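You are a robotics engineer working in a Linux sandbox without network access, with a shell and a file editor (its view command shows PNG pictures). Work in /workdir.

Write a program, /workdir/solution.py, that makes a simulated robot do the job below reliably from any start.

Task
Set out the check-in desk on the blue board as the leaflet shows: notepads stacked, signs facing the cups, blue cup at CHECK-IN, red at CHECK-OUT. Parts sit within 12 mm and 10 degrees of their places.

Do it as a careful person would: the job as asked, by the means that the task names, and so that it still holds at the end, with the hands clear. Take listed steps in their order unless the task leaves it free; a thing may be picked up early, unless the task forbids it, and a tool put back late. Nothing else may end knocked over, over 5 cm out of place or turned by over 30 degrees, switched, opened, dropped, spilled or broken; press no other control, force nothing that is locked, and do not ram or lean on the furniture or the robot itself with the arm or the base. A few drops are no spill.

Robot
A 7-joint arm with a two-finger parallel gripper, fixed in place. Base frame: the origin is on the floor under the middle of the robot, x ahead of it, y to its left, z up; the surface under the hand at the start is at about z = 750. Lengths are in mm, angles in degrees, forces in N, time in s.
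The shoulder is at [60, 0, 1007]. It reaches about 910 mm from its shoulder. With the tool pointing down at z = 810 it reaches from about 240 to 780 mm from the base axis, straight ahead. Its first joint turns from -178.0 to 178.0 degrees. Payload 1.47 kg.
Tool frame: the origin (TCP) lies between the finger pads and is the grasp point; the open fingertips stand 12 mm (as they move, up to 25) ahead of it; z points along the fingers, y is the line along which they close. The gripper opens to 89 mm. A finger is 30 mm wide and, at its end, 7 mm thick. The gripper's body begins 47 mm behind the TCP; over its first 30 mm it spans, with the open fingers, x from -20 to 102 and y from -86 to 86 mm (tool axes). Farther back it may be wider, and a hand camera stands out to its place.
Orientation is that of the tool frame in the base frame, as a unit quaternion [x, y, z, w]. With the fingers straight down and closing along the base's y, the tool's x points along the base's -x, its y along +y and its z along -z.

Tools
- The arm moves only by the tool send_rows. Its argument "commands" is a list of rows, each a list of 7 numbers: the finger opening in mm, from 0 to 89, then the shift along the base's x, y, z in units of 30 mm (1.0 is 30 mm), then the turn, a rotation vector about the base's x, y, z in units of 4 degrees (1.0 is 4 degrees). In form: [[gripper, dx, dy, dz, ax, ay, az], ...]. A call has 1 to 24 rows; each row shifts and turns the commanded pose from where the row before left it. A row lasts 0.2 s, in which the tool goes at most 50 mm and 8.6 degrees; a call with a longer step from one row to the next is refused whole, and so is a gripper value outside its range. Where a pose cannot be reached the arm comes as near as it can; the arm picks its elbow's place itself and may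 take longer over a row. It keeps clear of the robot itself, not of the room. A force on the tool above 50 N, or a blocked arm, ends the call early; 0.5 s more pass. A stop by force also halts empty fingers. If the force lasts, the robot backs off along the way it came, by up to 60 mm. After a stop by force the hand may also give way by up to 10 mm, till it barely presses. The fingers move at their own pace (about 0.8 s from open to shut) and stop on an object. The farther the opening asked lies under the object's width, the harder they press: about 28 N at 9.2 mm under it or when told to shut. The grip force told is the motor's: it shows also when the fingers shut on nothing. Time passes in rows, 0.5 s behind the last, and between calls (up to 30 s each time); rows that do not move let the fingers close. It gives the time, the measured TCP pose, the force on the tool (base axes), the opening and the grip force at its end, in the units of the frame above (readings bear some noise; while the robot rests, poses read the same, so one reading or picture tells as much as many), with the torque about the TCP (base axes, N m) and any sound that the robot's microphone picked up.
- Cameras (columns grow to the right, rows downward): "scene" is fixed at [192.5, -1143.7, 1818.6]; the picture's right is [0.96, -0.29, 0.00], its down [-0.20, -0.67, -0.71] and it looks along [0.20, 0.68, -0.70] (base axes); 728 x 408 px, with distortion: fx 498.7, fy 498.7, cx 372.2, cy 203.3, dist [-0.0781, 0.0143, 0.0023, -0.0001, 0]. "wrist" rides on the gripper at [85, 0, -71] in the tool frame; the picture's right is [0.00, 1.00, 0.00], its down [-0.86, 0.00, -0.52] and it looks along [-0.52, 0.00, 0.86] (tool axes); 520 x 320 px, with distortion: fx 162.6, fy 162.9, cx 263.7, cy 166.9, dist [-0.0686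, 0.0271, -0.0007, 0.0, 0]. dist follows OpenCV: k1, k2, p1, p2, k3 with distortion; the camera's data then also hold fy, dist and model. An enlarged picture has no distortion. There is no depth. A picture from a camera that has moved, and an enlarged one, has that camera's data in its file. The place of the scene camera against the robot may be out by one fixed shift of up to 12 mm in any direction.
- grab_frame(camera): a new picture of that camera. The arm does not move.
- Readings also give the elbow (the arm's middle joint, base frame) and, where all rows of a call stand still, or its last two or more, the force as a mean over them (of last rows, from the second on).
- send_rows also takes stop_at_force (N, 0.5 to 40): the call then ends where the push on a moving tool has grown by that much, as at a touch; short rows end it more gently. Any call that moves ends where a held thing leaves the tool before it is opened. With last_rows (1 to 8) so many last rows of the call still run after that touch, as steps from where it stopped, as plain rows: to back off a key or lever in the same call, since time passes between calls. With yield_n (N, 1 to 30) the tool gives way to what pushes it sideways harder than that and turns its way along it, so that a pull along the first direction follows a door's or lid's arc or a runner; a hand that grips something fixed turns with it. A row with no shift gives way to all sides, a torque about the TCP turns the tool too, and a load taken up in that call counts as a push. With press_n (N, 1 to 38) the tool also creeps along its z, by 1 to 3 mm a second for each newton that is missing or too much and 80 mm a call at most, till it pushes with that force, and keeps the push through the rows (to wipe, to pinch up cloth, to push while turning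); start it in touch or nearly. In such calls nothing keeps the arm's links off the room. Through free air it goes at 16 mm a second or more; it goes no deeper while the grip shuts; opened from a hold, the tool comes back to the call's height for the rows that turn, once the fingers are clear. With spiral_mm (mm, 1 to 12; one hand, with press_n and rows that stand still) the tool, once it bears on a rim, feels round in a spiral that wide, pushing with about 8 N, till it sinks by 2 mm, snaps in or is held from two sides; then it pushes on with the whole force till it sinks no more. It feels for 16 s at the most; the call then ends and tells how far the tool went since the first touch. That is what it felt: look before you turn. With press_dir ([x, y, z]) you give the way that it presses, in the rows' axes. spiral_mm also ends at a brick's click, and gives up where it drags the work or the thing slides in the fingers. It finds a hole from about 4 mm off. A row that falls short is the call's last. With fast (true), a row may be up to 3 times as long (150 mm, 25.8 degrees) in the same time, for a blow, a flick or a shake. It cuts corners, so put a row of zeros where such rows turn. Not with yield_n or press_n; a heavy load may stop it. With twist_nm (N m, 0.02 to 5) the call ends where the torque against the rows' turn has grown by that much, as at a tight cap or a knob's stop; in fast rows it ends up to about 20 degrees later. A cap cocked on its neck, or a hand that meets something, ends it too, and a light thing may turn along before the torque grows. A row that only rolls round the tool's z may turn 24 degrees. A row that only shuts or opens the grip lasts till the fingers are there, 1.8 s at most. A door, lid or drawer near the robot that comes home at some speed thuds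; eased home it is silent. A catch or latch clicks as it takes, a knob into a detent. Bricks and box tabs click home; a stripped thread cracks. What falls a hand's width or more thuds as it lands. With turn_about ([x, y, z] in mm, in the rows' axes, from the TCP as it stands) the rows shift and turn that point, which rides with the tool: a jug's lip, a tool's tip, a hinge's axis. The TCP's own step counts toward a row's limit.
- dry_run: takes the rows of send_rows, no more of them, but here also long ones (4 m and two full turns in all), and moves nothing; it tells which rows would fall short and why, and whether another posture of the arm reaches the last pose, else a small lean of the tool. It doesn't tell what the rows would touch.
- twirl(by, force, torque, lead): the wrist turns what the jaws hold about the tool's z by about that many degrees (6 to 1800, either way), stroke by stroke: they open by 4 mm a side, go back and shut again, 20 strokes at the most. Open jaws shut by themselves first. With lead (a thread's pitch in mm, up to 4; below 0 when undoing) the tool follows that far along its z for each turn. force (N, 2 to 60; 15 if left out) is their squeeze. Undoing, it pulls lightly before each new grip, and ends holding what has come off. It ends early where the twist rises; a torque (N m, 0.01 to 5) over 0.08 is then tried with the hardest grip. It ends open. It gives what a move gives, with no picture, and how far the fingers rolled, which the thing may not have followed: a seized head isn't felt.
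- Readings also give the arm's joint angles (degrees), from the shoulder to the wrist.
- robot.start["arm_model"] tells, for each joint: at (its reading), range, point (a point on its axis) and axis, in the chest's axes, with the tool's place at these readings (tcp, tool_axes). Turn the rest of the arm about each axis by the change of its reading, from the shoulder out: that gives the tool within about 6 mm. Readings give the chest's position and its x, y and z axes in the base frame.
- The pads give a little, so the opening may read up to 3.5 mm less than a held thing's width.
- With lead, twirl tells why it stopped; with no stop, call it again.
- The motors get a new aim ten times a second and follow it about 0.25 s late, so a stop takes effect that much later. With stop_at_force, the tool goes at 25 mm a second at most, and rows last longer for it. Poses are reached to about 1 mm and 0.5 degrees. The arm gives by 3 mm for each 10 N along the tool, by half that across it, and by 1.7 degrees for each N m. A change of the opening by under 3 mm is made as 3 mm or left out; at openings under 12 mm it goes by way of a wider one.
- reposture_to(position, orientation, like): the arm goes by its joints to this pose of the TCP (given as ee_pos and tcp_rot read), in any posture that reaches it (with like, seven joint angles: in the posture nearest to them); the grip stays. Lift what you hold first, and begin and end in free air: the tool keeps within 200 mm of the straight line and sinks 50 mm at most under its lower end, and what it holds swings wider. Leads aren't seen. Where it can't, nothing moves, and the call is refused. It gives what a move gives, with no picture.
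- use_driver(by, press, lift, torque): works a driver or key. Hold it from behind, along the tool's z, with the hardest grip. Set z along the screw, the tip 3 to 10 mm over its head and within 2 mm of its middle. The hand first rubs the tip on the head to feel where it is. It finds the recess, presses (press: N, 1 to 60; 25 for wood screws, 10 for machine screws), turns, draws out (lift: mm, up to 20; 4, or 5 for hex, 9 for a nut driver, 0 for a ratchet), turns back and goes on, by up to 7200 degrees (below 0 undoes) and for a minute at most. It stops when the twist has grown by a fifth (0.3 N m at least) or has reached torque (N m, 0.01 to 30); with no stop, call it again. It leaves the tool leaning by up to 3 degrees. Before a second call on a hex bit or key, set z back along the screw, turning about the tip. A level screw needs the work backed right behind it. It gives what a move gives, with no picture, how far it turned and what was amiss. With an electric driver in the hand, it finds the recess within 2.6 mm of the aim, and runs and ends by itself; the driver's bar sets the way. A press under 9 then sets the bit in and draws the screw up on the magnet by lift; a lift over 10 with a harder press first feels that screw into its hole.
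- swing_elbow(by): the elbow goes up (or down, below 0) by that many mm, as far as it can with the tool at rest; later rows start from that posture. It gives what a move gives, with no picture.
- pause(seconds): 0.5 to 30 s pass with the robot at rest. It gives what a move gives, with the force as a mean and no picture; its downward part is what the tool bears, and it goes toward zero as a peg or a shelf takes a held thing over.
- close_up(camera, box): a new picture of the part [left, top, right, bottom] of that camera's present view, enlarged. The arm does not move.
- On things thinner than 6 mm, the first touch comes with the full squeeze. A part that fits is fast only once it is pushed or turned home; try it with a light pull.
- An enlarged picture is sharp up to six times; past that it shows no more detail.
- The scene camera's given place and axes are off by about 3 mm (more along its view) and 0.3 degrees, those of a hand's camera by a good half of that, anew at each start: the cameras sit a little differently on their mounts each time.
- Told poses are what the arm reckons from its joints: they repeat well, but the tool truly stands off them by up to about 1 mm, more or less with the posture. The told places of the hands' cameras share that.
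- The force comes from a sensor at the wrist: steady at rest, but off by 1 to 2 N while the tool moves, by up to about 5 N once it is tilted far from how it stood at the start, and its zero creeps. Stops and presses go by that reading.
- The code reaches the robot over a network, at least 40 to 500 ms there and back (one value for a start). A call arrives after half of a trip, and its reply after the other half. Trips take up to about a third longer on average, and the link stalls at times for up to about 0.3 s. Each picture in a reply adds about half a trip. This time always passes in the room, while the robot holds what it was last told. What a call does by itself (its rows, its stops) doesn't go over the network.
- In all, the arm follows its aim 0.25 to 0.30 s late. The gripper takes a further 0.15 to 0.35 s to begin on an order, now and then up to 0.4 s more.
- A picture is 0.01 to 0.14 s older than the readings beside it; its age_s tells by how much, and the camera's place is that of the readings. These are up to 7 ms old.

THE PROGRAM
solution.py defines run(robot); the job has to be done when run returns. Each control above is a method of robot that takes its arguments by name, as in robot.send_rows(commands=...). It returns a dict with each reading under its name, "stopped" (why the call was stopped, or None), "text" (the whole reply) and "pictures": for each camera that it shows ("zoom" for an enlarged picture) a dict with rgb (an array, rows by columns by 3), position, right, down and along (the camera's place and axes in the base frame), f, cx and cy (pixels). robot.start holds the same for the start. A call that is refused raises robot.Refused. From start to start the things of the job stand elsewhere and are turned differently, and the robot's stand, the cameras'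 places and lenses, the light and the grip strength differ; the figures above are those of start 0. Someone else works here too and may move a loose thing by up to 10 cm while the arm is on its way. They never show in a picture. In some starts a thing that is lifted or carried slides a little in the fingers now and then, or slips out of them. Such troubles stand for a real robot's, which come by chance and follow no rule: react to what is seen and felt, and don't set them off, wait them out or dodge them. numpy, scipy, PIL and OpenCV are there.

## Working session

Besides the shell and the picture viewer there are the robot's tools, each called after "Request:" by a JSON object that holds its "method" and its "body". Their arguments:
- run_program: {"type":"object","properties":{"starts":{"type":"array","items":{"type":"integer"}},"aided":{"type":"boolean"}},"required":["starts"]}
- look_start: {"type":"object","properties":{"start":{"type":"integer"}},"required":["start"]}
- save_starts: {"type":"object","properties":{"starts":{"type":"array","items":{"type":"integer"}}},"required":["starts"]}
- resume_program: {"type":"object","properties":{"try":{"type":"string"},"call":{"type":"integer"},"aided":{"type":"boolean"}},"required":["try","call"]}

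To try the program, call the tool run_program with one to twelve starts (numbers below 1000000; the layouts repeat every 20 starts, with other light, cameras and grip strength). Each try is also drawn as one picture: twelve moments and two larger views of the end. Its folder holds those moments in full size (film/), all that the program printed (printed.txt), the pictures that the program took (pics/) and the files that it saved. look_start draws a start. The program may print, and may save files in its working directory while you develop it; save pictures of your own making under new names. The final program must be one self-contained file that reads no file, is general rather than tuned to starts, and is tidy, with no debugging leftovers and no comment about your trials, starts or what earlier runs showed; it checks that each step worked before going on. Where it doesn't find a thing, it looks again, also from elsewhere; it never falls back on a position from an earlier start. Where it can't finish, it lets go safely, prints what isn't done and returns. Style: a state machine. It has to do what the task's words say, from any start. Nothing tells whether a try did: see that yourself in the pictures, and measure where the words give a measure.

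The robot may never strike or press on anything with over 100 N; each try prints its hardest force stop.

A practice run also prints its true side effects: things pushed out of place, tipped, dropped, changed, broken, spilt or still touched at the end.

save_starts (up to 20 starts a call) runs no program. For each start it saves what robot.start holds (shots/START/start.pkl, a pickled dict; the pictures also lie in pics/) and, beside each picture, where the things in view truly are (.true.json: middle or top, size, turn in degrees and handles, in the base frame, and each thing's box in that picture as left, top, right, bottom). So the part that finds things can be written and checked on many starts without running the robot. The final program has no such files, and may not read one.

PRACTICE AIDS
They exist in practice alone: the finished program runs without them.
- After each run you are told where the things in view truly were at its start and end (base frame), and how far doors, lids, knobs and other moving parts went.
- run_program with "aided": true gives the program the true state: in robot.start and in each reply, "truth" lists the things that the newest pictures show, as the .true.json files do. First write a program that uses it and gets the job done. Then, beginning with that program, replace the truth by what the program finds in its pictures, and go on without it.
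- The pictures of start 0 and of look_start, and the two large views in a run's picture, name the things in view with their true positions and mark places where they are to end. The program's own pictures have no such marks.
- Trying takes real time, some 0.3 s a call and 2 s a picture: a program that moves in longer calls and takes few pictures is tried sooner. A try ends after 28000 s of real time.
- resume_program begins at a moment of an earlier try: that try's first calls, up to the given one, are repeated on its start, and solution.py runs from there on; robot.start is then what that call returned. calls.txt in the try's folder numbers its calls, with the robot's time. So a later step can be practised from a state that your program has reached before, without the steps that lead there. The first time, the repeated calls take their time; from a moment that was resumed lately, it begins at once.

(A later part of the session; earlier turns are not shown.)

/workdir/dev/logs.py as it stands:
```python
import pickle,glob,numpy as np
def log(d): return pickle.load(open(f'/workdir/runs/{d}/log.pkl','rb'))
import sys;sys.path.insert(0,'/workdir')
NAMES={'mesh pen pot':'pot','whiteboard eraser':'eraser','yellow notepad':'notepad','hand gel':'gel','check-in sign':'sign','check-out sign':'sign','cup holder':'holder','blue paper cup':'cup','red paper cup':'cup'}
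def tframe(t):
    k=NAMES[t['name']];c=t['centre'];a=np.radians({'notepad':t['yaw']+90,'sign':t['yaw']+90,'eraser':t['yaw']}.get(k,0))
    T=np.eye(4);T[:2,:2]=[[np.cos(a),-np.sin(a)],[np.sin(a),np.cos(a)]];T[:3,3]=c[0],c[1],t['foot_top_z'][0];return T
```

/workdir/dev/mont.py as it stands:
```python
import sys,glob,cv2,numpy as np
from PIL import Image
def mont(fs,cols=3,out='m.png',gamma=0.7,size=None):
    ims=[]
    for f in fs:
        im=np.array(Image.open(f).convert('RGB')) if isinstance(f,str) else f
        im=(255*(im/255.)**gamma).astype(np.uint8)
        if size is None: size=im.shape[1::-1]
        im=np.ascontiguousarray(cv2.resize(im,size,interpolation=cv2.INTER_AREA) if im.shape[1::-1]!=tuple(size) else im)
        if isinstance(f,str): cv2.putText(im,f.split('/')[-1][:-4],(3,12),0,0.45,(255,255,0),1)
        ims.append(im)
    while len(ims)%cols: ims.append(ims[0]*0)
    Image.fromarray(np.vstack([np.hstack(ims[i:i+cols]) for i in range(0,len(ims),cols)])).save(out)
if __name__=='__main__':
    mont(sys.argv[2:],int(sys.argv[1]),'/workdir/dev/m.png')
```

```bash
cd /workdir; cat src/c_see.py src/d_view.py
```

```text
# --------------------------------------------------------------------------
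# How the parts look
# --------------------------------------------------------------------------

STEP, DARK_LINE, BRIGHT_LINE = 0, -1, 1
UP = (0, 0, 1)


def ring(radius, z, x=0.0, y=0.0):
    a = np.radians(np.arange(0, 361, 10))
    return np.stack([x + radius * np.cos(a), y + radius * np.sin(a), np.full_like(a, z)], 1)


def oblong(x0, x1, y0, y1, z):
    return np.array([(x0, y0, z), (x1, y0, z), (x1, y1, z), (x0, y1, z), (x0, y0, z)], float)


def lathe(*profile):
    return np.vstack([ring(radius, z)[:-1] for radius, z in profile])


def extrusion(half_width, *profile):
    return np.array([(x, y, z) for x, z in profile for y in (-half_width, half_width)], float)


def strokes(starts, ends, normals, others, sort, spacing=5.0):
    """Samples along segments, as rows: point, direction, the normals on both sides, sort and length."""
    lengths = np.linalg.norm(ends - starts, axis=1)
    counts = np.ceil(lengths / spacing).astype(int)
    i = np.repeat(np.arange(len(starts)), counts)
    t = np.concatenate([(np.arange(n) + 0.5) / n for n in counts])[:, None]
    return np.column_stack([starts[i] + t * (ends - starts)[i], (ends - starts)[i] / lengths[i, None],
                            normals[i], others[i], np.full(len(i), sort), (lengths / counts)[i]])


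def mark(points, normal, sort, spacing=5.0):
    """A line on a surface; without a normal it runs round the part's axis."""
    points = np.asarray(points, float)
    normals = (points[1:] + points[:-1]) * [1, 1, 0] if normal is None else np.tile(normal, (len(points) - 1, 1))
    normals = normals / np.linalg.norm(normals, axis=1, keepdims=True)
    return strokes(points[:-1], points[1:], normals, normals, sort, spacing)


class Piece:
    """A convex piece of a part: its edges, the marks on it and the colours of spots on its faces."""

    def __init__(self, corners, paint, marks=(), outline=1.0):
        hull = ConvexHull(corners)
        self.corners = corners[hull.vertices]
        self.planes = np.unique(hull.equations.round(4), axis=0)
        normals = hull.equations[:, :3]
        face, k = np.nonzero(hull.neighbors > np.arange(len(normals))[:, None])
        other = hull.neighbors[face, k]
        starts, ends = (corners[hull.simplices[face, (k + i) % 3]] for i in (1, 2))
        bent = ((normals[face] * normals[other]).sum(1) < 0.9999) & (np.linalg.norm(ends - starts, axis=1) > 0.9)
        self.edges = strokes(starts[bent], ends[bent], normals[face[bent]], normals[other[bent]], STEP)
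        self.edges[:, 13] *= outline
        self.marks = np.vstack([np.zeros((0, 14)), *marks])
        triangles = corners[hull.simplices]
        areas = np.linalg.norm(np.cross(triangles[:, 1] - triangles[:, 0], triangles[:, 2] - triangles[:, 0]), axis=1)
        random = np.random.default_rng(0)
        chosen = random.choice(len(areas), 700, p=areas / areas.sum())
        spots = (random.dirichlet([1, 1, 1], len(chosen))[..., None] * triangles[chosen]).sum(1)
        colours = np.array([paint(*spot, *normal) or "" for spot, normal in zip(spots, normals[chosen])])
        self.spots, self.normals, self.colours = (a[colours != ""] for a in (spots, normals[chosen], colours))

    def lines(self, eye):
        """The samples of edges and marks that show from the eye."""
        def facing(rows, column):
            sight = eye - rows[:, :3]
            return (rows[:, column:column + 3] * sight).sum(1) / np.linalg.norm(sight, axis=1)

        outline = (facing(self.edges, 6) > 0) != (facing(self.edges, 9) > 0)
        return np.vstack([self.edges[outline], self.marks[facing(self.marks, 6) > 0.2]])

    def hides(self, eye, points):
        """Which points lie behind this piece as seen from the eye."""
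        height = points @ self.planes[:, :3].T + self.planes[:, 3] + 0.2
        rate = (eye - points) @ self.planes[:, :3].T + 1e-9
        crossing = -height / rate
        return np.where(rate < 0, crossing, 0).max(1, initial=0.01) < np.where(rate > 0, crossing, 1).min(1)


GLYPHS = {
    "C": [[(.92, .9), (.55, 1), (.15, .82), (0, .45), (.15, .12), (.55, 0), (1, .15)]],
    "H": [[(0, 0), (0, 1)], [(1, 0), (1, 1)], [(.1, .52), (.9, .52)]],
    "E": [[(1, 1), (0, 1), (0, 0), (1, 0)], [(.1, .52), (.8, .52)]],
    "K": [[(0, 0), (0, 1)], [(.9, 1), (.2, .52), (1, 0)]],
    "-": [[(0, .42), (1, .42)]],
    "I": [[(0, 0), (0, 1)]],
    "N": [[(0, 0), (0, 1), (1, 0), (1, 1)]],
    "O": [[(.5, 1), (.15, .85), (0, .5), (.15, .15), (.5, 0), (.85, .15), (1, .5), (.85, .85), (.5, 1)]],
    "U": [[(0, 1), (0, .3), (.2, .03), (.5, 0), (.85, .2), (1, .6), (1, 1)]],
    "T": [[(0, 1), (1, 1)], [(.5, 0), (.5, .9)]],
}


def sign_look(text, ink, spans, low, high):
    """A folded card; the letters stand between `low` and `high` on its face, each over its span."""
    face = shift(-SIGN_DEPTH / 2) @ turn("y", SIGN_LEAN)
    front = -face[:3, 0]
    letters = [mark(apply(face, [(0, -left - u * (right - left), low + v * (high - low)) for u, v in stroke]), front, DARK_LINE, 4)
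               for letter, (left, right) in zip(text, spans) for stroke in GLYPHS[letter]]

    def paint(x, y, z, nx, ny, nz):
        beyond = max(abs(z / face[2, 2] - (low + high) / 2) - (high - low) / 2, abs(y) - 70)
        return "white" if nz < 0 or beyond > 9 else ink if beyond < -2 else None

    def plate(length):
        return extrusion(SIGN_WIDTH / 2, (0, 0), (0, length), (0.7, length), (0.7, 0))

    return [Piece(apply(face, plate(SIGN_FACE)), paint, letters, outline=0.4),
            Piece(apply(shift(SIGN_DEPTH / 2) @ turn("y", -90), plate(SIGN_DEPTH)), lambda *spot: None, outline=0.4)]


def cup_look(colour, top):
    return [Piece(lathe((23.5, 0), (32.3, 77), (34, 77.5), (34, top - 0.8), (33, top)),
                  lambda x, y, z, nx, ny, nz: "white" if nz > 0.9 else colour if 0 < z < 72 else None,
                  [mark(ring(32.7, top - 0.5), UP, BRIGHT_LINE), mark(ring(32.2, 76.5), None, STEP)])]


def eraser_paint(x, y, z, nx, ny, nz):
    return "dark" if (nz > 0.9 and -50 < x < -30 and 4 < abs(y) < 20) or nz < -0.9 else "red" if z > 7 and x > -22 else None


def gel_paint(x, y, z, nx, ny, nz):
    return "white" if 19 < z < 45 else "green" if 0 < z < 11 or 53 < z < 81 else None


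def notepad_paint(x, y, z, nx, ny, nz):
    return None if nz < 0.9 else "yellow" if y < 86 else "red" if y > 93 else None


LOOKS = {
    "pot": [Piece(lathe((39, 0), (45.5, 97), (45.5, 100)), lambda *spot: None, [mark(ring(43, 98.5), UP, DARK_LINE)], 0.5),
            Piece(lathe((38, 0), (38, 2)), lambda *spot: "black", outline=0.5)],
    "eraser": [Piece(extrusion(26, (-68, 3), (-69, 21), (-55, 33), (-25, 38), (28, 38), (69, 33), (69, 3)), eraser_paint,
                     [mark([(-26, -22, 38), (-26, 22, 38)], UP, STEP), mark([(-28, 0, 37), (-55, 0, 31)], UP, BRIGHT_LINE)])],
    "notepad": [Piece(extrusion(PAD_WIDTH / 2, *itertools.product((-PAD_DEPTH / 2, PAD_DEPTH / 2), (0, PAD_THICKNESS))), notepad_paint,
                      [mark([(-PAD_DEPTH / 2, 90, PAD_THICKNESS), (PAD_DEPTH / 2, 90, PAD_THICKNESS)], UP, STEP)])],
    "CHECK-IN sign": sign_look("CHECK-IN", "dark ink", [(-70.5, -52), (-47.5, -32.5), (-26, -13), (-10.5, 8), (13, 27.5), (30, 40),
                                            (45.7, 45.7), (53.7, 69.3)], 17.8, 38.7),
    "CHECK-OUT sign": sign_look("CHECK-OUT", "red ink", [(-71.2, -56.7), (-52.2, -41), (-35.5, -24), (-22.5, -7), (-3, 8.5), (10.2, 19.2),
                                              (22.7, 38.7), (43, 55), (57.5, 72)], 19, 35.5),
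    "holder": [Piece(lathe((27.5, 0), (30, 31)), lambda *spot: "grey", [mark(ring(28.3, 31), UP, STEP)])],
    "nested cups": cup_look("blue", 80 + NESTING),
    "blue cup": cup_look("blue", 80),
    "red cup": cup_look("red", 80),
    "gel": [Piece(lathe((19, 0), (20.5, 3), (20.5, 73), (18.5, 78), (13, 82)), gel_paint,
                  [mark(ring(20.7, z), None, STEP) for z in (15, 49)]),
            Piece(lathe((12.3, 82), (12.3, 104)), lambda *spot: "white", [mark(ring(12, 104), UP, STEP)])],
}


# --------------------------------------------------------------------------
# Pictures
# --------------------------------------------------------------------------


def small_move(change):
    """The frame for a shift (mm) and a rotation vector (degrees)."""
    T = shift(*change[:3])
    T[:3, :3] = Rotation.from_rotvec(change[3:], degrees=True).as_matrix()
    return T


def ramp(value, zero, one):
    return np.clip((value - zero) / (one - zero), 0, 1)


COLOURS = ("red", "yellow", "green", "blue", "board", "black", "dark", "grey", "white", "red ink", "dark ink")


def colour_maps(rgb):
    """How far each pixel has each of the COLOURS; the desk's top has the value 1 in the picture."""
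    r, g, b = np.moveaxis(rgb, -1, 0)
    most, value = rgb.max(-1) + 0.08, rgb.mean(-1)
    neutral = ramp((rgb.max(-1) - rgb.min(-1)) / most, 0.26, 0.16)
    blue = ramp((b - np.maximum(r, g)) / most, 0.22, 0.34)
    paper = cv2.morphologyEx(rgb, cv2.MORPH_CLOSE, np.ones((7, 7), np.uint8))
    depth = 1 - rgb / (paper + 1e-3)
    written = ramp(depth[..., 1], 0.05, 0.16) * ramp(paper[..., 1], 0.5, 0.65) * ramp(g - b, 0.1, 0.05)
    ink = ramp(cv2.GaussianBlur(written, (0, 0), 3), 0.03, 0.2)
    depth = cv2.GaussianBlur(depth * written[..., None], (0, 0), 3)
    redness = ramp(depth[..., 0] / (depth[..., 1] + 1e-4), 0.88, 0.72)
    return np.dstack([
        ramp((r - np.maximum(g, b)) / most, 0.26, 0.42),
        ramp((np.minimum(r, g) - b) / most, 0.38, 0.55),
        ramp((g - np.maximum(r, b)) / most, 0.07, 0.18),
        blue,
        ramp((b - r) / most, 0.12, 0.22) * ramp((b - g) / most, 0.02, 0.08) * (1 - blue),
        ramp(most, 0.5, 0.36),
        ramp(value, 0.5, 0.33),
        neutral * ramp(value, 0.75, 0.55) * ramp(value, 0.08, 0.24),
        neutral * ramp(value, 0.35, 0.55) * (1 - 0.5 * ink),
        ink * redness,
        ink * (1 - redness)])


@dataclass
class Camera:
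    """What has been learnt about a camera: how it truly sits, and the colour that it gives to white."""
    correction: np.ndarray
    white: np.ndarray


class View:
    """A picture, with the parts of the robot that may be in the way."""

    def __init__(self, picture, camera, robot_parts):
        self.camera, self.robot_parts = camera, robot_parts
        self.rgb = cv2.GaussianBlur(picture["rgb"].astype(np.float32), (0, 0), 0.7)
        self.size = np.array(self.rgb.shape[1::-1])
        self.told = shift(*picture["position"])
        self.told[:3, :3] = Rotation.from_matrix(np.array([picture[k] for k in ("right", "down", "along")]).T).as_matrix()
        self.focal = np.array([picture["f"], picture.get("fy", picture["f"])])
        self.centre = np.array([picture["cx"], picture["cy"]]) - 0.5
        self.distortion = picture.get("dist", np.zeros(5))

    @property
    def frame(self):
        return self.told @ self.camera.correction

    @cached_property
    def colours(self):
        return (255 * colour_maps(self.rgb / self.camera.white)).astype(np.uint8)

    @cached_property
    def contrast(self):
        return np.log(self.rgb / self.camera.white + 0.25)

    @cached_property
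    def unhidden(self):
        mask = np.pad(np.ones(self.size[::-1] - 6, np.uint8), 3)
        for corners in self.robot_parts:
            if ((corners - self.told[:3, 3]) @ self.told[:3, 2] > 0).any():
                cv2.fillConvexPoly(mask, cv2.convexHull(np.clip(self.project(corners), -9000, 9000).astype(np.int32)), 0)
        return mask > 0

    def project(self, points, frame=None):
        frame = self.frame if frame is None else frame
        local = (points - frame[:3, 3]) @ frame[:3, :3]
        depth = np.maximum(local[..., 2], 0.05 * np.abs(local[..., :2]).max(-1) + 1)
        x, y = local[..., 0] / depth, local[..., 1] / depth
        k1, k2, p1, p2, _ = self.distortion
        r2 = x * x + y * y
        gain = 1 + (k1 + k2 * np.minimum(r2, 6)) * np.minimum(r2, 6) + 2 * (p1 * y + p2 * x)
        return np.stack([x * gain + p2 * r2, y * gain + p1 * r2], -1) * self.focal + self.centre

    def index(self, points):
        """The rows and columns at which the points show."""
        pixels = np.clip(self.project(points) + 0.5, 0, self.size - 1).astype(int)
        return pixels[..., 1], pixels[..., 0]

    def shows(self, points, pieces=()):
        """Which points lie in the picture, hidden neither by the robot nor by the pieces, given with their frames."""
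        shown = self.unhidden[self.index(points)]
        for piece, T in pieces:
            back = inverse(T)
            shown[shown] = ~piece.hides(apply(back, self.frame[:3, 3]), apply(back, points[shown]))
        return shown


class Traces:
    """What one view shows across each sample of a part's lines."""
    HALF = 40

    def __init__(self, view, points, directions, sorts, lengths, reach):
        self.view, self.points, self.length = view, points, lengths.sum()
        self.pixels = view.project(points)
        along = view.project(points + directions) - self.pixels
        stretch = np.linalg.norm(along, axis=1) + 1e-6
        along /= stretch[:, None]
        self.across = along[:, ::-1] * [1, -1]
        self.scale = view.focal[0] / np.linalg.norm(points - view.frame[:3, 3], axis=1)
        self.weight = lengths * np.minimum(stretch / self.scale, 1) * np.minimum(self.scale, 1)
        self.pitch = np.clip((reach * self.scale + 4) / self.HALF, 0.35, 2.0)
        offsets = np.arange(-self.HALF, self.HALF + 1) * self.pitch[:, None]
        grid = self.pixels[:, None] + offsets[..., None] * self.across[:, None]
        gap = np.where(sorts == STEP, np.maximum(1, 0.5 * self.scale), 1.3 + 2.2 * self.scale)[:, None, None]
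        left, right, back, ahead, middle = (
            cv2.remap(view.contrast, (grid + gap * side[:, None]).astype(np.float32), None, cv2.INTER_LINEAR, borderMode=cv2.BORDER_REPLICATE)
            for side in (-self.across, self.across, -along, along, 0 * along))
        change, drift = (np.linalg.norm(d + 1.5 * (d - d.mean(-1, keepdims=True)), axis=-1) for d in (right - left, ahead - back))
        ridge = np.minimum(*(sorts[:, None] * (middle - side).mean(-1) for side in (left, right)))
        response = np.where(sorts[:, None] == STEP, change - 0.7 * drift, 3 * ridge)
        before, peak, after = response[:, :-2], response[:, 1:-1], response[:, 2:]
        is_peak = (peak > before) & (peak >= after) & (peak > 0.03)
        strength = is_peak * (1 - 0.1 / (np.maximum(peak, 0.03) + 0.07))
        place = offsets[:, 1:-1] + self.pitch[:, None] * (after - before) / np.where(is_peak, 2 * (2 * peak - before - after), np.inf)
        best = np.argsort(-strength, 1)[:, :6]
        self.strengths, self.places = (np.take_along_axis(a, best, 1) for a in (strength, place))

    def rates(self, moved_pixels):
        """How far each sample moves across its line for each of the trial moves."""
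        return np.stack([((pixels - self.pixels) * self.across).sum(1) for pixels in moved_pixels], 1)


def hand_bodies(opening):
    """The fingers and the front of the palm as convex bodies in the tool frame, a little too large."""
    tip, half = fingertip(opening), opening / 2
    knuckle_y = np.interp(opening, [4, 25, 50, 89], [54, 63, 73, 86])
    knuckle_z = np.interp(opening, [4, 25, 50, 89], [-39, -42, -52, -70])
    pad = extrusion(17, (half - 2, tip + 2), (half + 9, tip + 2), (half + 17, tip - 9), (half + 17, tip - 44), (half - 2, tip - 44))
    link = extrusion(14, (half - 2, tip - 40), (half + 24, tip - 34), (knuckle_y + 4, knuckle_z + 4), (knuckle_y + 4, knuckle_z - 20), (0, -55))
    palm = extrusion(27, (-54, -45), (54, -45), (54, -85), (-54, -85))
    return [body[:, [1, 0, 2]] * [1, side, 1] for body, side in ((pad, 1), (pad, -1), (link, 1), (link, -1), (palm, 1))]


def rod(a, b, radius):
    corners = radius * np.array([c for c in itertools.product((-1, 0, 1), repeat=3) if np.abs(c).sum() == 2]) * 0.8
    return np.vstack([a + corners, b + corners])


def arm_bodies(model, q):
    tool, points, _ = (a[0] for a in model.forward(np.array([q])))
    chain = [model.shoulder - [0, 0, 267], model.shoulder, points[3], points[4], apply(tool, WRIST_IN_TOOL), apply(tool, (0, 0, -95))]
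    return ([rod(a, b, 62) for a, b in zip(chain, chain[1:])]
            + [rod(apply(tool, (20, 0, -130)), apply(tool, CAMERA_IN_TOOL), 28), rod(*MAST, 32)])


def best_trial(traces, rates, trials, blur):
    """For each trial move, the share of the lines that it lays on something in the pictures."""
    total = np.zeros(len(trials))
    for trace, rate in zip(traces, rates):
        offsets = np.arange(-trace.HALF - 1, trace.HALF + 2) * trace.pitch[:, None]
        width = np.maximum(blur * trace.scale, 0.8)[:, None, None]
        table = (trace.strengths[:, None] * np.exp(-0.5 * ((offsets[..., None] - trace.places[:, None]) / width) ** 2)).max(2)
        table = (table * trace.weight[:, None]).astype(np.float32)
        index = ((rate / trace.pitch[:, None]).astype(np.float32) @ trials.T.astype(np.float32) + trace.HALF + 1.5)
        total += np.take_along_axis(table, np.clip(index, 0, 2 * trace.HALF + 2).astype(np.int32), 1).sum(0)
    return total / sum(trace.weight.sum() for trace in traces)


def settle(traces, rates, change, spread, blurs=(2.5, 1.8, 1.2, 1.0, 1.0), known=0.0):
    """Least squares on the nearest edges. Gives the move, and the share of the lines that the pictures show."""
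    strengths, places, scale, weight = (np.concatenate([getattr(trace, key) for trace in traces])
                                        for key in ("strengths", "places", "scale", "weight"))
    rates, rows = np.vstack(rates), np.arange(len(scale))
    for blur in blurs:
        width = np.maximum(blur * scale, 0.8)
        fits = strengths * np.exp(-0.5 * ((places - (rates @ change)[:, None]) / width[:, None]) ** 2)
        nearest = fits.argmax(1)
        trust = fits[rows, nearest] * weight / width ** 2 / 10
        change = np.linalg.solve((rates.T * trust) @ rates + np.diag(spread ** -2.0),
                                 (rates.T * trust) @ places[rows, nearest] - known / spread ** 2)
    return change, fits[rows, nearest] @ weight / weight.sum()


def trace_lines(view, T, lines, reach, in_front=()):
    points = apply(T, lines[:, :3])
    shown = view.shows(points, in_front)
    if shown.sum() < 4:
        return None
    return Traces(view, points[shown], lines[shown, 3:6] @ T[:3, :3].T, lines[shown, 12], lines[shown, 13], reach)


def pose_rates(trace, T):
    """Rates for shifts along and turns about the axes of the frame T."""
    return trace.rates([trace.view.project(apply(T @ small_move(0.1 * unit) @ inverse(T), trace.points)) for unit in np.eye(6)]) * 10


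def trial_moves(reach, swing, n=6):
    steps = np.linspace(-1, 1, 2 * n + 1)
    return np.array(list(itertools.product(reach * steps, reach * steps, [0], [0], [0], swing * steps if swing else [0])))
```

```bash
cd /workdir; cat src/e_find.py; cat dev/lib.py; cat dev/t1.py
```

```text
BOARD_LINES = np.vstack(
    [mark(ring(radius, 0, x, y), UP, BRIGHT_LINE, 9) for x, y, radius in (
        (115, 200, 45), (-140, 150, 32), (-140, -150, 32), (-140, 0, 25))]
    + [mark(oblong(x - a, x + a, y - b, y + b, 0), UP, BRIGHT_LINE, 9) for x, y, a, b in (
        (115, -200, 74, 30), (-50, 150, 38, 107), (-50, -150, 38, 107))]
    + [mark(oblong(-200, 200, -270, 270, -1.5), UP, STEP, 18)])
MOUNT_PLAY = {"wrist": np.array([1.5, 1.5, 1.5, 0.15, 0.15, 0.15]), "scene": np.array([8, 8, 8, 0.35, 0.35, 0.35])}


def align_board(views, board, reach, swing):
    traces = [trace for trace in (trace_lines(view, board, BOARD_LINES, reach + 5 * swing) for view in views) if trace]
    if not traces:
        return board, 0.0
    trials = trial_moves(reach, swing)
    scores = best_trial(traces, [pose_rates(trace, board) for trace in traces], trials, reach / 6)
    return board @ small_move(trials[scores.argmax()]), scores.max()


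def calibrate(views, board, cameras):
    """Fits the board's pose and the cameras' mounts to the printed outlines."""
    apparent, _ = align_board([view for view in views if view.camera is cameras["scene"]], board, 24, 0)
    scene = next(view for view in views if view.camera is cameras["scene"])
    mounts = {"wrist": np.zeros(6), "scene": np.r_[(board - apparent)[:3, 3] @ scene.told[:3, :3], 0, 0, 0]}
    spread = np.r_[50, 50, 0.01, 0.01, 0.01, 20, MOUNT_PLAY["wrist"], MOUNT_PLAY["scene"]]
    for blurs in ((5, 4, 3, 2), (2.5, 2, 1.5, 1), (1, 1, 1)):
        for name, camera in cameras.items():
            camera.correction = small_move(mounts[name])
        traces = [trace for trace in (trace_lines(view, board, BOARD_LINES, 2 * blurs[0]) for view in views) if trace]
        rates = []
        for trace in traces:
            view = trace.view
            mount = 10 * trace.rates([view.project(trace.points, view.frame @ small_move(0.1 * unit)) for unit in np.eye(6)])
            rates.append(np.hstack([pose_rates(trace, board)] + [mount * (view.camera is cameras[name]) for name in mounts]))
        change, share = settle(traces, rates, np.zeros(18), spread, blurs, np.r_[np.zeros(6), mounts["wrist"], mounts["scene"]])
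        board = board @ small_move(change[:6])
        mounts = {"wrist": mounts["wrist"] + change[6:12], "scene": mounts["scene"] + change[12:]}
    for name, camera in cameras.items():
        camera.correction = small_move(mounts[name])
    DBG("  calibrated", board[:3, 3].round(1), round(yaw_of(board), 2), mounts["wrist"].round(2), mounts["scene"].round(2), round(share, 2))
    return board, share


@dataclass
class Sighting:
    frame: np.ndarray
    edges: float      # the share of the part's lines that the pictures show in that pose
    colours: float    # the same for its colours
    coverage: float   # how much of the part is in sight, summed over the views

    @property
    def score(self):
        return self.edges * self.colours


def middle_of(look):
    corners = np.vstack([piece.corners for piece in look])
    return (corners.min(0) + corners.max(0)) / 2


def trace_part(view, look, T, reach, others):
    """The traces of a part's lines in a view, and the share of those lines that is in sight."""
    eye = apply(inverse(T), view.frame[:3, 3])
    lines = [piece.lines(eye) for piece in look]
    length = sum(rows[:, 13].sum() for rows in lines)
    if look is not LOOKS["pot"]:
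        for piece in look:
            lines = [rows if piece is own else rows[~piece.hides(eye, rows[:, :3])] for own, rows in zip(look, lines)]
    trace = trace_lines(view, T, np.vstack(lines), reach, others)
    return trace, trace.length / length if trace else 0.0


def colour_share(views, look, T, others):
    """How well the spots on a part have their colours."""
    sums, counts = {}, {}
    for view, piece in itertools.product(views, look):
        sight = apply(inverse(T), view.frame[:3, 3]) - piece.spots
        facing = (sight * piece.normals).sum(1) / np.linalg.norm(sight, axis=1)
        spots = apply(T, piece.spots)
        weight = np.clip(facing - 0.15, 0, None) * view.shows(spots, others + [(own, T) for own in look if own is not piece and look is not LOOKS["pot"]])
        found = view.colours[view.index(spots)] / 255
        for colour in set(piece.colours):
            some = piece.colours == colour
            sums[colour] = sums.get(colour, 0) + weight[some] @ found[some, COLOURS.index(colour)]
            counts[colour] = counts.get(colour, 0) + weight[some].sum()
    shares = {colour: (sums[colour] + 1.5) / (counts[colour] + 2) for colour in sums}
    weights = [np.sqrt(counts[colour]) + 1e-3 for colour in shares]
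    return float(np.exp(np.average(np.log(list(shares.values())), weights=weights)))


def fit(views, look, T, reach, swing, others=(), play=(0.3, 0.1)):
    """The pose near T in which a part's lines lie best on the pictures. `play` lets its height and tilt change."""
    others = [(piece, frame) for piece, frame in others if np.linalg.norm((frame - T)[:3, 3]) < 250]
    size = max(np.linalg.norm(piece.corners - middle_of(look), axis=1).max() for piece in look)
    spread = np.array([30, 30, play[0], play[1], play[1], 20 if swing else 0.01])
    for wide in (True, False) if reach > 3 else (False,):
        pivot = shift(*apply(T, middle_of(look)))
        traced = [trace_part(view, look, T, reach + size * np.radians(swing) * 0.7 if wide else 4, others) for view in views]
        traces = [trace for trace, _ in traced if trace]
        if not traces:
            return Sighting(T, 0.0, 0.0, 0.0)
        views, rates = [trace.view for trace in traces], [pose_rates(trace, pivot) for trace in traces]
        change = np.zeros(6)
        if wide:
            trials = trial_moves(reach, swing)
            change = trials[best_trial(traces, rates, trials, reach / 6).argmax()]
        change, share = settle(traces, rates, change, spread, (2.5, 1.8, 1.2) if wide else (1.5, 1.2, 1.0, 1.0))
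        T = pivot @ small_move(change) @ inverse(pivot) @ T
    return Sighting(T, share, colour_share(views, look, T, others), sum(share for _, share in traced))


class ColourVolume:
    """For a grid of points over the desk, the colours that the views show there on average."""
    CELL, LAYER, LAYERS = 5.0, 12.0, 10

    def __init__(self, views, low, high):
        self.low = np.array([*low, TABLE + 4.0])
        axes = [np.arange(a, b, self.CELL) for a, b in zip(low, high)] + [self.low[2] + self.LAYER * np.arange(self.LAYERS)]
        points = np.stack(np.meshgrid(*axes, indexing="ij"), -1).astype(np.float32)
        total, count = np.zeros(points.shape[:3] + (len(COLOURS),), np.uint16), np.zeros(points.shape[:3], np.float32)
        for view in views:
            index = view.index(points)
            shown = view.unhidden[index]
            total[shown] += view.colours[index[0][shown], index[1][shown]]
            count += shown
        self.maps = np.ascontiguousarray((total / (255 * (count[..., None] + 0.2))).transpose(3, 2, 0, 1), np.float32)
        self.padded = np.pad(self.maps, ((0, 0), (0, 0), (32, 32), (32, 32)))

    def mean(self, colour, points):
        """For each place on the grid, the mean of a colour over the points laid round it."""
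        _, _, rows, columns = self.maps.shape
        cells = (points[:, :2] / self.CELL).round().astype(int) + 32
        layers = np.clip(((points[:, 2] - self.low[2]) / self.LAYER).round(), 0, self.LAYERS - 1).astype(int)
        maps = self.padded[COLOURS.index(colour)]
        return sum(maps[k, i:i + rows, j:j + columns] for (i, j), k in zip(cells, layers)) / len(points)

    def places(self, look, poses, count):
        """The frames, of the given poses shifted over the desk, in which the colours suit the part best."""
        spots, normals, colours = (np.concatenate([getattr(piece, key) for piece in look]) for key in ("spots", "normals", "colours"))
        corners = np.vstack([piece.corners for piece in look])
        scores = []
        for T in poses:
            shown = (normals @ T[:3, :3].T)[:, 2] > -0.3
            groups = {colour: apply(T, spots[shown & (colours == colour)]) for colour in set(colours[shown])}
            main = min(groups, key=lambda colour: (colour in ("white", "dark"), -len(groups[colour])))
            weights = np.sqrt([len(points) for points in groups.values()])
            score = np.exp(np.average([np.log(self.mean(colour, points[:30]) + 0.05) for colour, points in groups.items()], 0, weights))
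            headings = ring(1, 0)[:-1:2]
            outline = apply(T, corners)
            around = outline[(outline @ headings.T).argmax(0)] * [1, 1, 0] + 14 * headings + [0, 0, groups[main][:, 2].mean()]
            scores.append(score - 0.6 * self.mean(main, around))
        scores, poses, found = np.array(scores), np.array(poses), []
        while len(found) < count and scores.max() > 0.15:
            k, i, j = np.unravel_index(scores.argmax(), scores.shape)
            found.append((shift(*(self.low[:2] + self.CELL * np.array([i, j]))) @ poses[k], scores.max()))
            alike = np.abs((poses - poses[k]) * [20, 20, 20, 1]).max((1, 2)) < 9
            scores[alike, max(i - 4, 0):i + 5, max(j - 4, 0):j + 5] = 0
        return found
import sys,glob,os,pickle,time,types,numpy as np,cv2
from logs import log,NAMES,tframe
from mont import mont
np.set_printoptions(suppress=True,linewidth=200)
S=types.ModuleType('S');sys.modules['S']=S;S.DBG=print
for f in sorted(glob.glob('/workdir/src/[a-e]_*.py')): exec(compile(open(f).read(),f,'exec'),S.__dict__)
globals().update({k:v for k,v in S.__dict__.items() if not k.startswith('__')})
RUNS=[os.path.basename(d) for d in sorted(glob.glob('/workdir/runs/01[01]_*'))]
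KIN=Kinematics(pickle.load(open('/workdir/shots/0/start.pkl','rb')))
def is_scene(e): return e['pic']['rgb'].shape[1]>600
def mkview(e,cams):
    parts=[apply(e['tool'],b) for b in hand_bodies(e['width'])]
    if is_scene(e):
        q=KIN.postures(e['tool'])
        if len(q): parts+=S.arm_bodies(KIN,q[np.abs(q[:,4]).argmin()]) if hasattr(S,'arm_bodies') else []
    return View(e['pic'],cams['scene' if is_scene(e) else 'wrist'],parts)
def true_board(L):
    b=[t for e in L for t in e['truth'] if t['name']=='desk board'][0]['centre'];return flat(b[0],b[1],756,0)
def newcams(): return {k:Camera(np.eye(4),np.full(3,132,np.float32)) for k in('wrist','scene')}
def truecams(d,L):
    C=pickle.load(open('/workdir/dev/truecal.pkl','rb'))[d];cams=newcams();B=true_board(L)
    for k in cams:
        cams[k].correction=small_move(C[k])
    ring_=apply(B,[[x,y,-6] for x in np.arange(-200,230,10) for y in(-285,285)]+[[x,y,-6] for y in np.arange(-270,270,10) for x in(-215,220)])
    for k in cams:
        vals=[]
        for e in L[:20]:
            if is_scene(e)==(k=='scene'):
                v=mkview(e,cams);vals.append(v.rgb[v.index(ring_)][v.shows(ring_)])
        cams[k].white=np.median(np.vstack(vals),0).astype(np.float32)
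    return cams
def crop(v,T,half,mid,size=320):
    """picture patch round a part, and a function that maps base points into it"""
    c=apply(T,mid);u=v.project(c);s=size/2/(half*v.focal[0]/((c-v.frame[:3,3])@v.frame[:3,2]))
    A=np.array([[s,0,size/2-s*u[0]],[0,s,size/2-s*u[1]]])
    im=cv2.warpAffine(np.clip(v.rgb/v.camera.white*170,0,255),A,(size,size),flags=cv2.INTER_CUBIC)
    return np.clip(im,0,255).astype(np.uint8),lambda P:v.project(P)@A[:,:2].T+A[:,2]

LOOKOF={'mesh pen pot':'pot','whiteboard eraser':'eraser','yellow notepad':'notepad','hand gel':'gel','check-in sign':'CHECK-IN sign','check-out sign':'CHECK-OUT sign','cup holder':'holder','blue paper cup':'blue cup','red paper cup':'red cup'}
def things(entries):
    D={}
    for e in entries:
        for t in e['truth']:
            if t['name'] in LOOKOF and not any(k[0]==t['name'] and np.linalg.norm(np.subtract(k[1],t['centre']))<4 for k in D): D[(t['name'],tuple(t['centre']))]=t
    out=[(LOOKOF[t['name']],tframe(t),t) for t in D.values()]
    b=[o for o in out if o[0]=='blue cup'];r=[o for o in out if o[0]=='red cup']
    if b and r and np.linalg.norm((b[0][1]-r[0][1])[:3,3])<12: out=[o for o in out if 'cup' not in o[0]]+[('nested cups',b[0][1],b[0][2])]
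    return out
def err(T,G,k):
    d=(T-G)[:3,3];return np.r_[d,0 if k in('pot','holder','gel') or 'cup' in k else wrap(yaw_of(T)-yaw_of(G))]
def pieces(th,skip): return [(p,o[1]) for o in th if o is not skip and o[0]!='pot' for p in LOOKS[o[0]]]
def draw(v,k,T,half=None,size=320,others=()):
    look=LOOKS[k];m=middle_of(look);half=half or 1.25*max(np.linalg.norm(p.corners-m,axis=1).max() for p in look)
    im,f=crop(v,T,half,m,size);tr,_=trace_part(v,look,T,4,list(others))
    if tr:
        fits=(tr.strengths*np.exp(-.5*(tr.places/np.maximum(tr.scale,.8)[:,None])**2)).max(1)
        for u,s in zip(f(tr.points),fits): cv2.circle(im,tuple(u.round().astype(int).tolist()),1,(255,0,255) if s<.25 else (0,255,0),-1)
    return im
from lib import *
import collections
E=collections.defaultdict(list);t0=time.time()
for d in RUNS[int(sys.argv[1])::2]:
    L=log(d);cams=truecams(d,L)
    V=[mkview(e,cams) for e in L[:20] if 'tile' in e['tag'] or e['tag']=='survey1:wide' or e['tag']=='survey1:scene']
    th=things(L[:20]);vol=ColourVolume(V,(190,-800),(900,650))
    for k in sorted(set(o[0] for o in th)):
        z=[o[1][2,3] for o in th if o[0]==k][0];rnd=k in('pot','holder','gel','nested cups')
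        P=vol.places(LOOKS[k],[flat(0,0,z,a) for a in ([0] if rnd else range(0,360,10))],4);line=[]
        for T,sc in P:
            o=min([o for o in th if o[0]==k],key=lambda o:np.linalg.norm((o[1]-T)[:3,3]))
            s=fit(V,LOOKS[k],T,12,0 if rnd else 8);e=err(s.frame,o[1],k)
            if np.abs(e).max()<8: E[k].append(np.r_[e,sc,s.edges,s.colours,s.coverage,np.linalg.norm(err(T,o[1],k)[:2])])
            else: E[k+' false'].append(np.r_[e,sc,s.edges,s.colours,s.coverage,s.score])
for k in sorted(E):
    a=np.array(E[k])
    if 'false' in k: print('   ',k,len(a),'worst',a[a[:,-1].argmax()].round(2),'maxcoarse',a[:,4].max().round(2))
    else: print(k,len(a),'mean',a[:,:4].mean(0).round(1),'max',np.abs(a[:,:4]).max(0).round(1),'min',a[:,4:8].min(0).round(2),'coarse err',a[:,8].max().round())
print(time.time()-t0)
```

```bash
cd /workdir; cat dev/exp1.py; cat dev/fake.py; cat dev/t6.py; cat dev/mont.py; cat dev/truecal.py
```

```text
def DBG(*a): print(*a)
FAKE=False
NAMES={'mesh pen pot':'pot','whiteboard eraser':'eraser','yellow notepad':'notepad','hand gel':'gel','check-in sign':'sign','check-out sign':'sign','cup holder':'holder','blue paper cup':'cup','red paper cup':'cup'}
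def tframe(t):
    k=NAMES[t['name']];c=t['centre']
    return flat(c[0],c[1],t['foot_top_z'][0],{'notepad':t['yaw']+90,'sign':t['yaw']+90,'eraser':t['yaw']}.get(k,0))
class X:
    def __init__(s,robot):
        s.robot=robot;s.arm=Arm(robot);s.pl=Planner(s.arm.model);s.th={};s.fixed=[];s.cur=None;s.told=set()
    def truth(s):
        T=s.robot.grab_frame(camera='scene')['truth']+s.robot.grab_frame(camera='wrist')['truth'];s.watch(T,'');return T
    def show(s,kind):
        seen=set()
        for t in s.truth():
            if (NAMES.get(t['name'])==kind or (kind in t['name'] and 'now' in t)) and str(t['centre']) not in seen:
                seen.add(str(t['centre']));print('   TRUE',t['name'],t['centre'],t.get('yaw'),t.get('tilt'),t.get('foot_top_z'),t.get('now'))
    def obs(s,skip=(),far=None):
        foot=max(s.board[0,3]+320,far or 0)
        return s.fixed+[('screen',shift(foot,s.board[1,3],TABLE)@turn('y',27))]+[(k,T) for n,(k,T) in s.th.items() if n not in skip]
    def travel(s,goal,q):
        a=s.arm;obs=s.obs() if s.th else [];hand=hand_points(a.opening)
        r=s.pl.route(a.pose,a.joints,goal,q,hand,obs)
        if r is None: raise Trouble('no way')
        up0,qs,up1=r
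        print('  travel',up0,up1,len(qs))
        if up0: a.move(shift(0,0,up0)@a.pose,40)
        for q1 in qs:
          q0=a.joints;n=int(np.abs(q1-q0).max()/60)+1
          for i in range(1,n+1):
            qi=q0+(q1-q0)*i/n
            try: a.reposture(a.model.forward(qi[None])[0][0],qi)
            except s.robot.Refused as e:
                print('  REFUSED',e,qi.round());a.follow(list(a.model.forward(np.linspace(a.joints,qi,16)[1:])[0]))
            if s.th and 'truth' in a.reading: s.watch(a.reading['truth'],'travel')
        a.move(goal,30)
    def zoom(s,P,half=130):
        c=s.robot.start['pictures']['scene'];d=np.asarray(P)-c['position'];z=d@c['along']
        u=c['f']*(d@c['right'])/z+c['cx'];v=c['f']*(d@c['down'])/z+c['cy'];h=half*c['f']/z
        s.robot.close_up(camera='scene',box=[max(0,u-1.78*h),max(0,v-h),min(728,u+1.78*h),min(408,v+h)])
    def watch(s,T,when):
        for n,(k,F) in s.th.items():
            if n==s.cur or n in s.told or (n=='red cup' and s.cur=='blue cup'): continue
            c=[t for t in T if t['name']==s.tn[n] and all(np.linalg.norm((tframe(t)-G)[:2,3])>8 for m,(_,G) in s.th.items() if s.tn[m]==s.tn[n]) and np.linalg.norm((tframe(t)-F)[:2,3])<130 and s.tn.get(s.cur)!=t['name']]
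            if c: print('  WATCH',when,n,F[:3,3],yaw_of(F),'->',c[0]['centre'],yaw_of(tframe(c[0])),c[0]['tilt'],'tool',s.arm.pose[:3,3],s.arm.reading['time'],'cur',s.cur);s.told.add(n)
    def rec(s,tag,r,key):
        if FAKE: return
        s.log.append(dict(tag=tag,pic=r['pictures'][key],truth=r.get('truth'),tool=s.arm.pose,width=s.arm.width,time=s.arm.reading['time']))
    def wzoom(s,tag,P,half):
        if FAKE: return
        if tag[:4] in('hove','held'): s.rec(tag+':scene',s.robot.grab_frame(camera='scene'),'scene')
        r=s.robot.grab_frame(camera='wrist');s.rec(tag+':wide',r,'wrist');c=r['pictures']['wrist']
        d=np.asarray(P)-c['position'];z=d@c['along'];x,y=(d@c['right'])/z,(d@c['down'])/z;g=1-0.0686*(x*x+y*y)+0.0271*(x*x+y*y)**2
        u=c['f']*x*g+c['cx'];v=c['f']*y*g+c['cy'];h=min(159,half*c['f']/z)
        u=np.clip(u,1.62*h,520-1.62*h);v=np.clip(v,h,320-h)
        s.rec(tag+':zoom',s.robot.close_up(camera='wrist',box=[u-1.62*h,v-h,u+1.62*h,v+h]),'zoom')
    def survey(s,tag):
        for k,(bearing,r,z,lean) in enumerate([(40,400,1060,30),(-8,400,1070,35),(-50,400,1060,30),(-8,560,1050,15)]):
            goal=shift(60)@turn('z',bearing)@shift(r,0,z)@leaning(0,lean);q,_=s.pl.best_posture([goal],[]);s.travel(goal,q);s.arm.rest()
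            s.rec(f'{tag}{k}:wide',s.robot.grab_frame(camera='wrist'),'wrist')
            for x in (0,120,240): s.rec(f'{tag}{k}:tile',s.robot.close_up(camera='wrist',box=[x,25,x+280,197]),'zoom')
            s.rec(f'{tag}{k}:scene',s.robot.grab_frame(camera='scene'),'scene')
    def setup(s):
        s.log=[];s.survey('survey')
        T=sum([e['truth'] for e in s.log[-5:]],[])+s.truth();L={}
        for t in T:
            if t['name'] in NAMES or t['name']=='desk board': L[(t['name'],t['centre'][1])]=t
        for t in sum([e['truth'] for e in s.log],[])+s.robot.start['truth']:
            if (t['name'] in NAMES or t['name']=='desk board') and sum(k[0]==t['name'] for k in L)<(2 if t['name'] in('yellow notepad','cup holder') else 1): L[(t['name'],t['centre'][1])]=t
        g=lambda n:[L[k] for k in sorted(L,reverse=True) if k[0]==n]
        b=g('desk board')[0];s.board=flat(b['centre'][0],b['centre'][1],756,b['yaw']+90)
        src=g('mesh pen pot')+g('whiteboard eraser')+g('yellow notepad')+g('check-in sign')+g('check-out sign')+g('cup holder')+g('blue paper cup')+g('red paper cup')+g('hand gel')
        assert len(src)==11,[t['name'] for t in src]
        s.fixed=[('floor',shift(0,0,756)),('rack',s.board)];s.tn={}
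        for (n,k,_),t in zip(LEAFLET,src):
            s.th[n]=(k,tframe(t));s.tn[n]=t['name']
            if k in('notepad','sign'): s.fixed.append((k+' rest',tframe(t)))
    def true(s,n,near,T=None):
        c=[t for t in (T or s.truth()) if t['name']==s.tn[n]]
        return min(c,key=lambda t:np.linalg.norm(np.array(t['centre'])-near)) if c else None
    def inhand(s,tag,n):
        t=s.true(n,s.arm.pose[:3,3])
        if t: print('  INHAND',tag,n,np.round(apply(inverse(s.arm.pose),t['centre'])),'yaw',round(wrap(t['yaw']-yaw_of(s.arm.pose))),'tilt',t['tilt'],'c',t['centre'],'w',s.arm.width,s.arm.reading['gripper_force'])
    def moved(s,n,when):
        k,T=s.th[n];t=s.true(n,T[:3,3])
        if t and np.linalg.norm((tframe(t)-T)[:3,3])>5:
            print('  MOVED',when,n,T[:3,3],yaw_of(T),'->',t['centre'],yaw_of(tframe(t)),t['tilt'],'tool',s.arm.pose[:3,3],s.arm.reading['time']);s.th[n]=(k,tframe(t));return True
    def simple(s,n,k,target):
        a=s.arm;s.cur=n;s.moved(n,'before');source=s.th[n][1]
        skip=[n]+{'red cup':['blue cup','CHECK-IN holder'],'blue cup':['red cup']}.get(n,[])
        far=source[0,3]+45 if k in ROUND else None
        tskip=skip+({'red cup':['CHECK-OUT holder'],'blue cup':['CHECK-IN holder'],'upper notepad':['lower notepad']}.get(n,[]))
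        way_obs=s.obs([n]+(['red cup'] if n=='blue cup' else []),far)
        so=[o for o in s.obs(skip,far) if not (k=='notepad' and o[0]=='notepad rest')]
        plans=s.pl.plans(k,source,target,grasps_for(n,k),so,[o for o in s.obs(tskip) if not (k=='notepad' and o[0]=='rack')],way_obs)
        plan=plans[0]
        g=plan.grasp;pick=source@g.way_in[1];goal=target@turn('z',plan.spin);place=goal@g.landing
        half={'notepad':130,'sign':110,'eraser':85}.get(k,70);mid=[0,0,{'pot':60,'cup':50,'gel':60}.get(k,15)]
        a.grip(g.opening);s.travel(source@g.way_in[0],plan.posture)
        if a.misses(source@g.way_in[0]): raise Trouble('not at hover')
        s.wzoom('hover '+n,apply(source,mid),half)
        if s.moved(n,'at hover'): return s.simple(n,k,target)
        fr=[plan.frames[i] for i in np.linspace(0,len(plan.frames)-1,24).round().astype(int)]
        rows=[[g.opening,*(m/30).tolist(),*(w/4).tolist()] for m,w in (difference(A,B) for A,B in zip([a.pose]+fr,fr))]
        print('  DRY',s.robot.dry_run(commands=rows)['text'])
        a.move(pick,10,stop_at_force=6)
        if s.moved(n,'at pick'):
            a.move(source@g.way_in[0]);return s.simple(n,k,target)
        for T in g.way_in[2:]: a.move(source@T,4,2)
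        a.grip(g.squeeze)
        a.move(shift(0,0,20)@a.pose,5);s.inhand('lift',n)
        way=s.pl.carry(a.pose,place,load_points(k,g),way_obs)
        why=a.follow(way);s.inhand('over',n);s.wzoom('held '+n,apply(a.pose@inverse(g.hold),mid),half)
        if why:
            a.rest(1.5);s.inhand('DROPPED',n);s.zoom(a.pose[:3,3]-[0,0,60],200);a.move(shift(0,0,60)@a.pose);del s.th[n];return
        a.move(shift(0,0,15)@place);s.inhand('low',n);a.move(shift(0,0,-1)@place,4,stop_at_force=3)
        a.grip(g.release)
        for T in g.way_out: a.move(goal@T,5 if k=='notepad' else 15,2.5)
        s.th[n]=(k,target)
        if n=='blue cup': s.th['red cup']=(k,target@shift(0,0,NESTING))
        if k=='notepad':
            over=16 if n.startswith('lower') else 32
            P=target@shift(-PAD_DEPTH/2-15-over-12,0,-3+fingertip(70))@leaning(0,0)
            q,_=s.pl.best_posture([shift(0,0,100)@P],way_obs);s.travel(shift(0,0,100)@P,q);a.grip(70);s.wzoom('unpushed '+n,target[:3,3],130);s.show('notepad');a.move(shift(0,0,20)@P);a.move(P,10,stop_at_force=5)
            a.move(shift(over+12+4)@P,4,stop_at_force=4)
            a.move(shift(-10)@a.pose,5);a.move(shift(0,0,100)@a.pose)
        s.wzoom('placed '+n,apply(target,mid),half)
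        t=s.true(n,target[:3,3]+[0,0,3]);print('  PLACED',n,t and (np.round((tframe(t)-target)[:3,3]),t['yaw'],t['tilt']))
def run(robot):
    import pickle,traceback
    x=X(robot)
    try:
        x.setup()
        for n,k,p in LEAFLET:
            print('==',n,x.arm.reading['time']);target=x.board@shift(*p)
            x.simple(n,k,target)
        x.survey('final')
    except Exception: print(traceback.format_exc())
    pickle.dump(x.log,open('log.pkl','wb'))
    print(' '*2600)
import sys,pickle,json,numpy as np,importlib.util,time
from scipy.spatial.transform import Rotation as Rot
spec=importlib.util.spec_from_file_location('sol','/workdir/solution.py');sol=importlib.util.module_from_spec(spec);sys.modules['sol']=sol;spec.loader.exec_module(sol);sol.FAKE=True
BY={0:-100,1:-50,2:-50,3:-50,5:-100,11:0,12:-200,14:0,15:-50,18:0,19:0}
def truth(s):
    T=[t for c in ('scene','wrist') for t in json.load(open(f'/workdir/shots/{s}/pics/000_{c}.true.json'))['things']]
    return T+[dict(name='desk board',centre=[445,BY.get(s,-100),773],yaw=-90)]
class Fake:
    class Refused(Exception): pass
    def __init__(s,n):
        s.start=pickle.load(open(f'/workdir/shots/{n}/start.pkl','rb'));s.start['truth']=truth(n);s.k=sol.Kinematics(s.start);s.q=np.array(s.start['joint angles']);s.w=89;s.T=s.k.forward(s.q[None])[0][0]
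    def rd(s): return {'ee_pos':s.T[:3,3].round(1).tolist(),'tcp_rot':Rot.from_matrix(s.T[:3,:3]).as_quat(),'joint angles':s.q,'width':s.w,'gripper_force':0,'contact_force':[0,0,0],'wrist_torque':[0,0,0],'stopped':None,'time':0,'truth':s.start['truth']}
    def send_rows(s,commands,**k):
        for r in commands:
            s.w=r[0];T=s.T.copy();T[:3,3]+=30*np.array(r[1:4]);T[:3,:3]=Rot.from_rotvec(4*np.array(r[4:]),degrees=True).as_matrix()@T[:3,:3];s.T=T
            q,m=s.k.solve(T,[s.q],6);s.q=q[0]
            if m[0]>2: print('MISS',m)
        return s.rd()
    def reposture_to(s,position,orientation,like):
        s.T=sol.shift(*position);s.T[:3,:3]=Rot.from_quat(orientation).as_matrix();s.q=np.array(like);return s.rd()
    def dry_run(s,commands): return {'text':''}
    def pause(s,seconds): return s.rd()
    def grab_frame(s,camera): return {'truth':s.start['truth']}
    def close_up(s,**k): return None
if __name__=='__main__':
    for n in sys.argv[1:]:
        print('#### start',n);t=time.time()
        try: sol.run(Fake(int(n)))
        except Exception as e:
            import traceback;traceback.print_exc(file=sys.stdout)
        print('#### took',time.time()-t)
from geo import *
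from mont import mont
D='../runs/007_start0/pics/'
def circ(c,r,z): 
    a=np.linspace(0,2*np.pi,60);return np.stack([c[0]+r*np.cos(a),c[1]+r*np.sin(a),np.full(60,z)],1)
def tf(P,c,yaw):
    a=np.radians(yaw);R=np.array([[np.cos(a),-np.sin(a),0],[np.sin(a),np.cos(a),0],[0,0,1]]);return np.array(P,float)@R.T+c
def box(x0,x1,y0,y1,z0,z1):
    q=[(x0,y0),(x1,y0),(x1,y1),(x0,y1),(x0,y0)]
    return [[(x,y,z) for x,y in q] for z in (z0,z1)]+[[(x,y,z0),(x,y,z1)] for x,y in q[:4]]
def draw(f,L):
    c=load(D+f+'_zoom.png');im=cv2.resize((255*(c['rgb']/255.)**0.7).astype(np.uint8),None,fx=1.25,fy=1.25,interpolation=cv2.INTER_CUBIC)
    for P in L:
        uv=(proj(c,P)+0.5)*1.25-0.5;cv2.polylines(im,[(uv*16).astype(np.int32)],False,(0,255,255),1,cv2.LINE_AA,4)
    return im
B=np.array([445,-100,750.])
rack=[tf(l,B,0) for l in box(24,188,52,68,3,28)+box(24,188,-68,-52,3,28)+box(188,198,-105,105,3,46)+box(-200,200,-270,270,0,3)]
cup=[circ((706,123),r,z) for r,z in ((34,837),(34,829),(23,750))]
hol=[circ((708,-15),r,z) for r,z in ((30,781),(28,781),(30,750),(28,753))]
gel=[circ((714,-262),r,z) for r,z in ((21,750),(21,770),(21,795),(21,818),(12.5,832),(12.5,854))]
sg=[[(-33.5,-103,0),(-33.5,103,0),(33.5,103,0),(33.5,-103,0),(-33.5,-103,0)],[(-33.5,-103,0),(-2.5,-103,46),(-2.5,103,46),(-33.5,103,0)]]+box(-40,40,56,68,-20,0)+box(-40,40,-68,-56,-20,0)
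s1=[tf(l,[737,-454,770],-73) for l in sg];s2=[tf(l,[729,240,770],86) for l in sg]
er=[tf(l,[535,257,750],-2) for l in box(-69.5,69.5,-26,26,0,38)]
ims=[draw('009',rack),draw('014',rack),draw('019',cup),draw('023',hol),draw('028',gel),draw('033',s1),draw('038',s1),draw('047',er),draw('052',er)]
mont(ims,3,gamma=1)
import sys,glob,cv2,numpy as np
from PIL import Image
def mont(fs,cols=3,out='m.png',gamma=0.7,size=None):
    ims=[]
    for f in fs:
        im=np.array(Image.open(f).convert('RGB')) if isinstance(f,str) else f
        im=(255*(im/255.)**gamma).astype(np.uint8)
        if size is None: size=im.shape[1::-1]
        im=np.ascontiguousarray(cv2.resize(im,size,interpolation=cv2.INTER_AREA) if im.shape[1::-1]!=tuple(size) else im)
        if isinstance(f,str): cv2.putText(im,f.split('/')[-1][:-4],(3,12),0,0.45,(255,255,0),1)
        ims.append(im)
    while len(ims)%cols: ims.append(ims[0]*0)
    Image.fromarray(np.vstack([np.hstack(ims[i:i+cols]) for i in range(0,len(ims),cols)])).save(out)
if __name__=='__main__':
    mont(sys.argv[2:],int(sys.argv[1]),'/workdir/dev/m.png')
from lib import *
OUT={}
for d in RUNS:
    L=log(d);cams=newcams();B=true_board(L);res={}
    for name in ('wrist','scene'):
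      V=[mkview(e,cams) for e in L if is_scene(e)==(name=='scene') and (name=='wrist' or 'survey' in e['tag'])]
      m=np.zeros(6);px=np.zeros(2)
      if name=='scene':
        A,_=align_board(V,B,24,0);m[:3]=(B-A)[:3,3]@V[0].told[:3,:3]
      for blurs in ((4,3,2),(2,1.5,1),(1,1,1)):
        cams[name].correction=small_move(m)
        tr=[t for t in (trace_lines(v,B,BOARD_LINES,2*blurs[0]) for v in V) if t]
        R=[np.hstack([10*t.rates([t.view.project(t.points,t.view.frame@small_move(.1*u)) for u in np.eye(6)]),t.across]) for t in tr]
        ch,sh=settle(tr,R,np.r_[np.zeros(6),px],np.r_[MOUNT_PLAY[name]*2,[.001,.001]],blurs,np.r_[m,0,0]);m+=ch[:6];px=ch[6:]
      res[name]=m.copy()
      if name=='wrist': print(d,m.round(2),px.round(2),round(sh,2),end=' | ')
    print(m.round(2));OUT[d]=res
pickle.dump(OUT,open('truecal.pkl','wb'))
```

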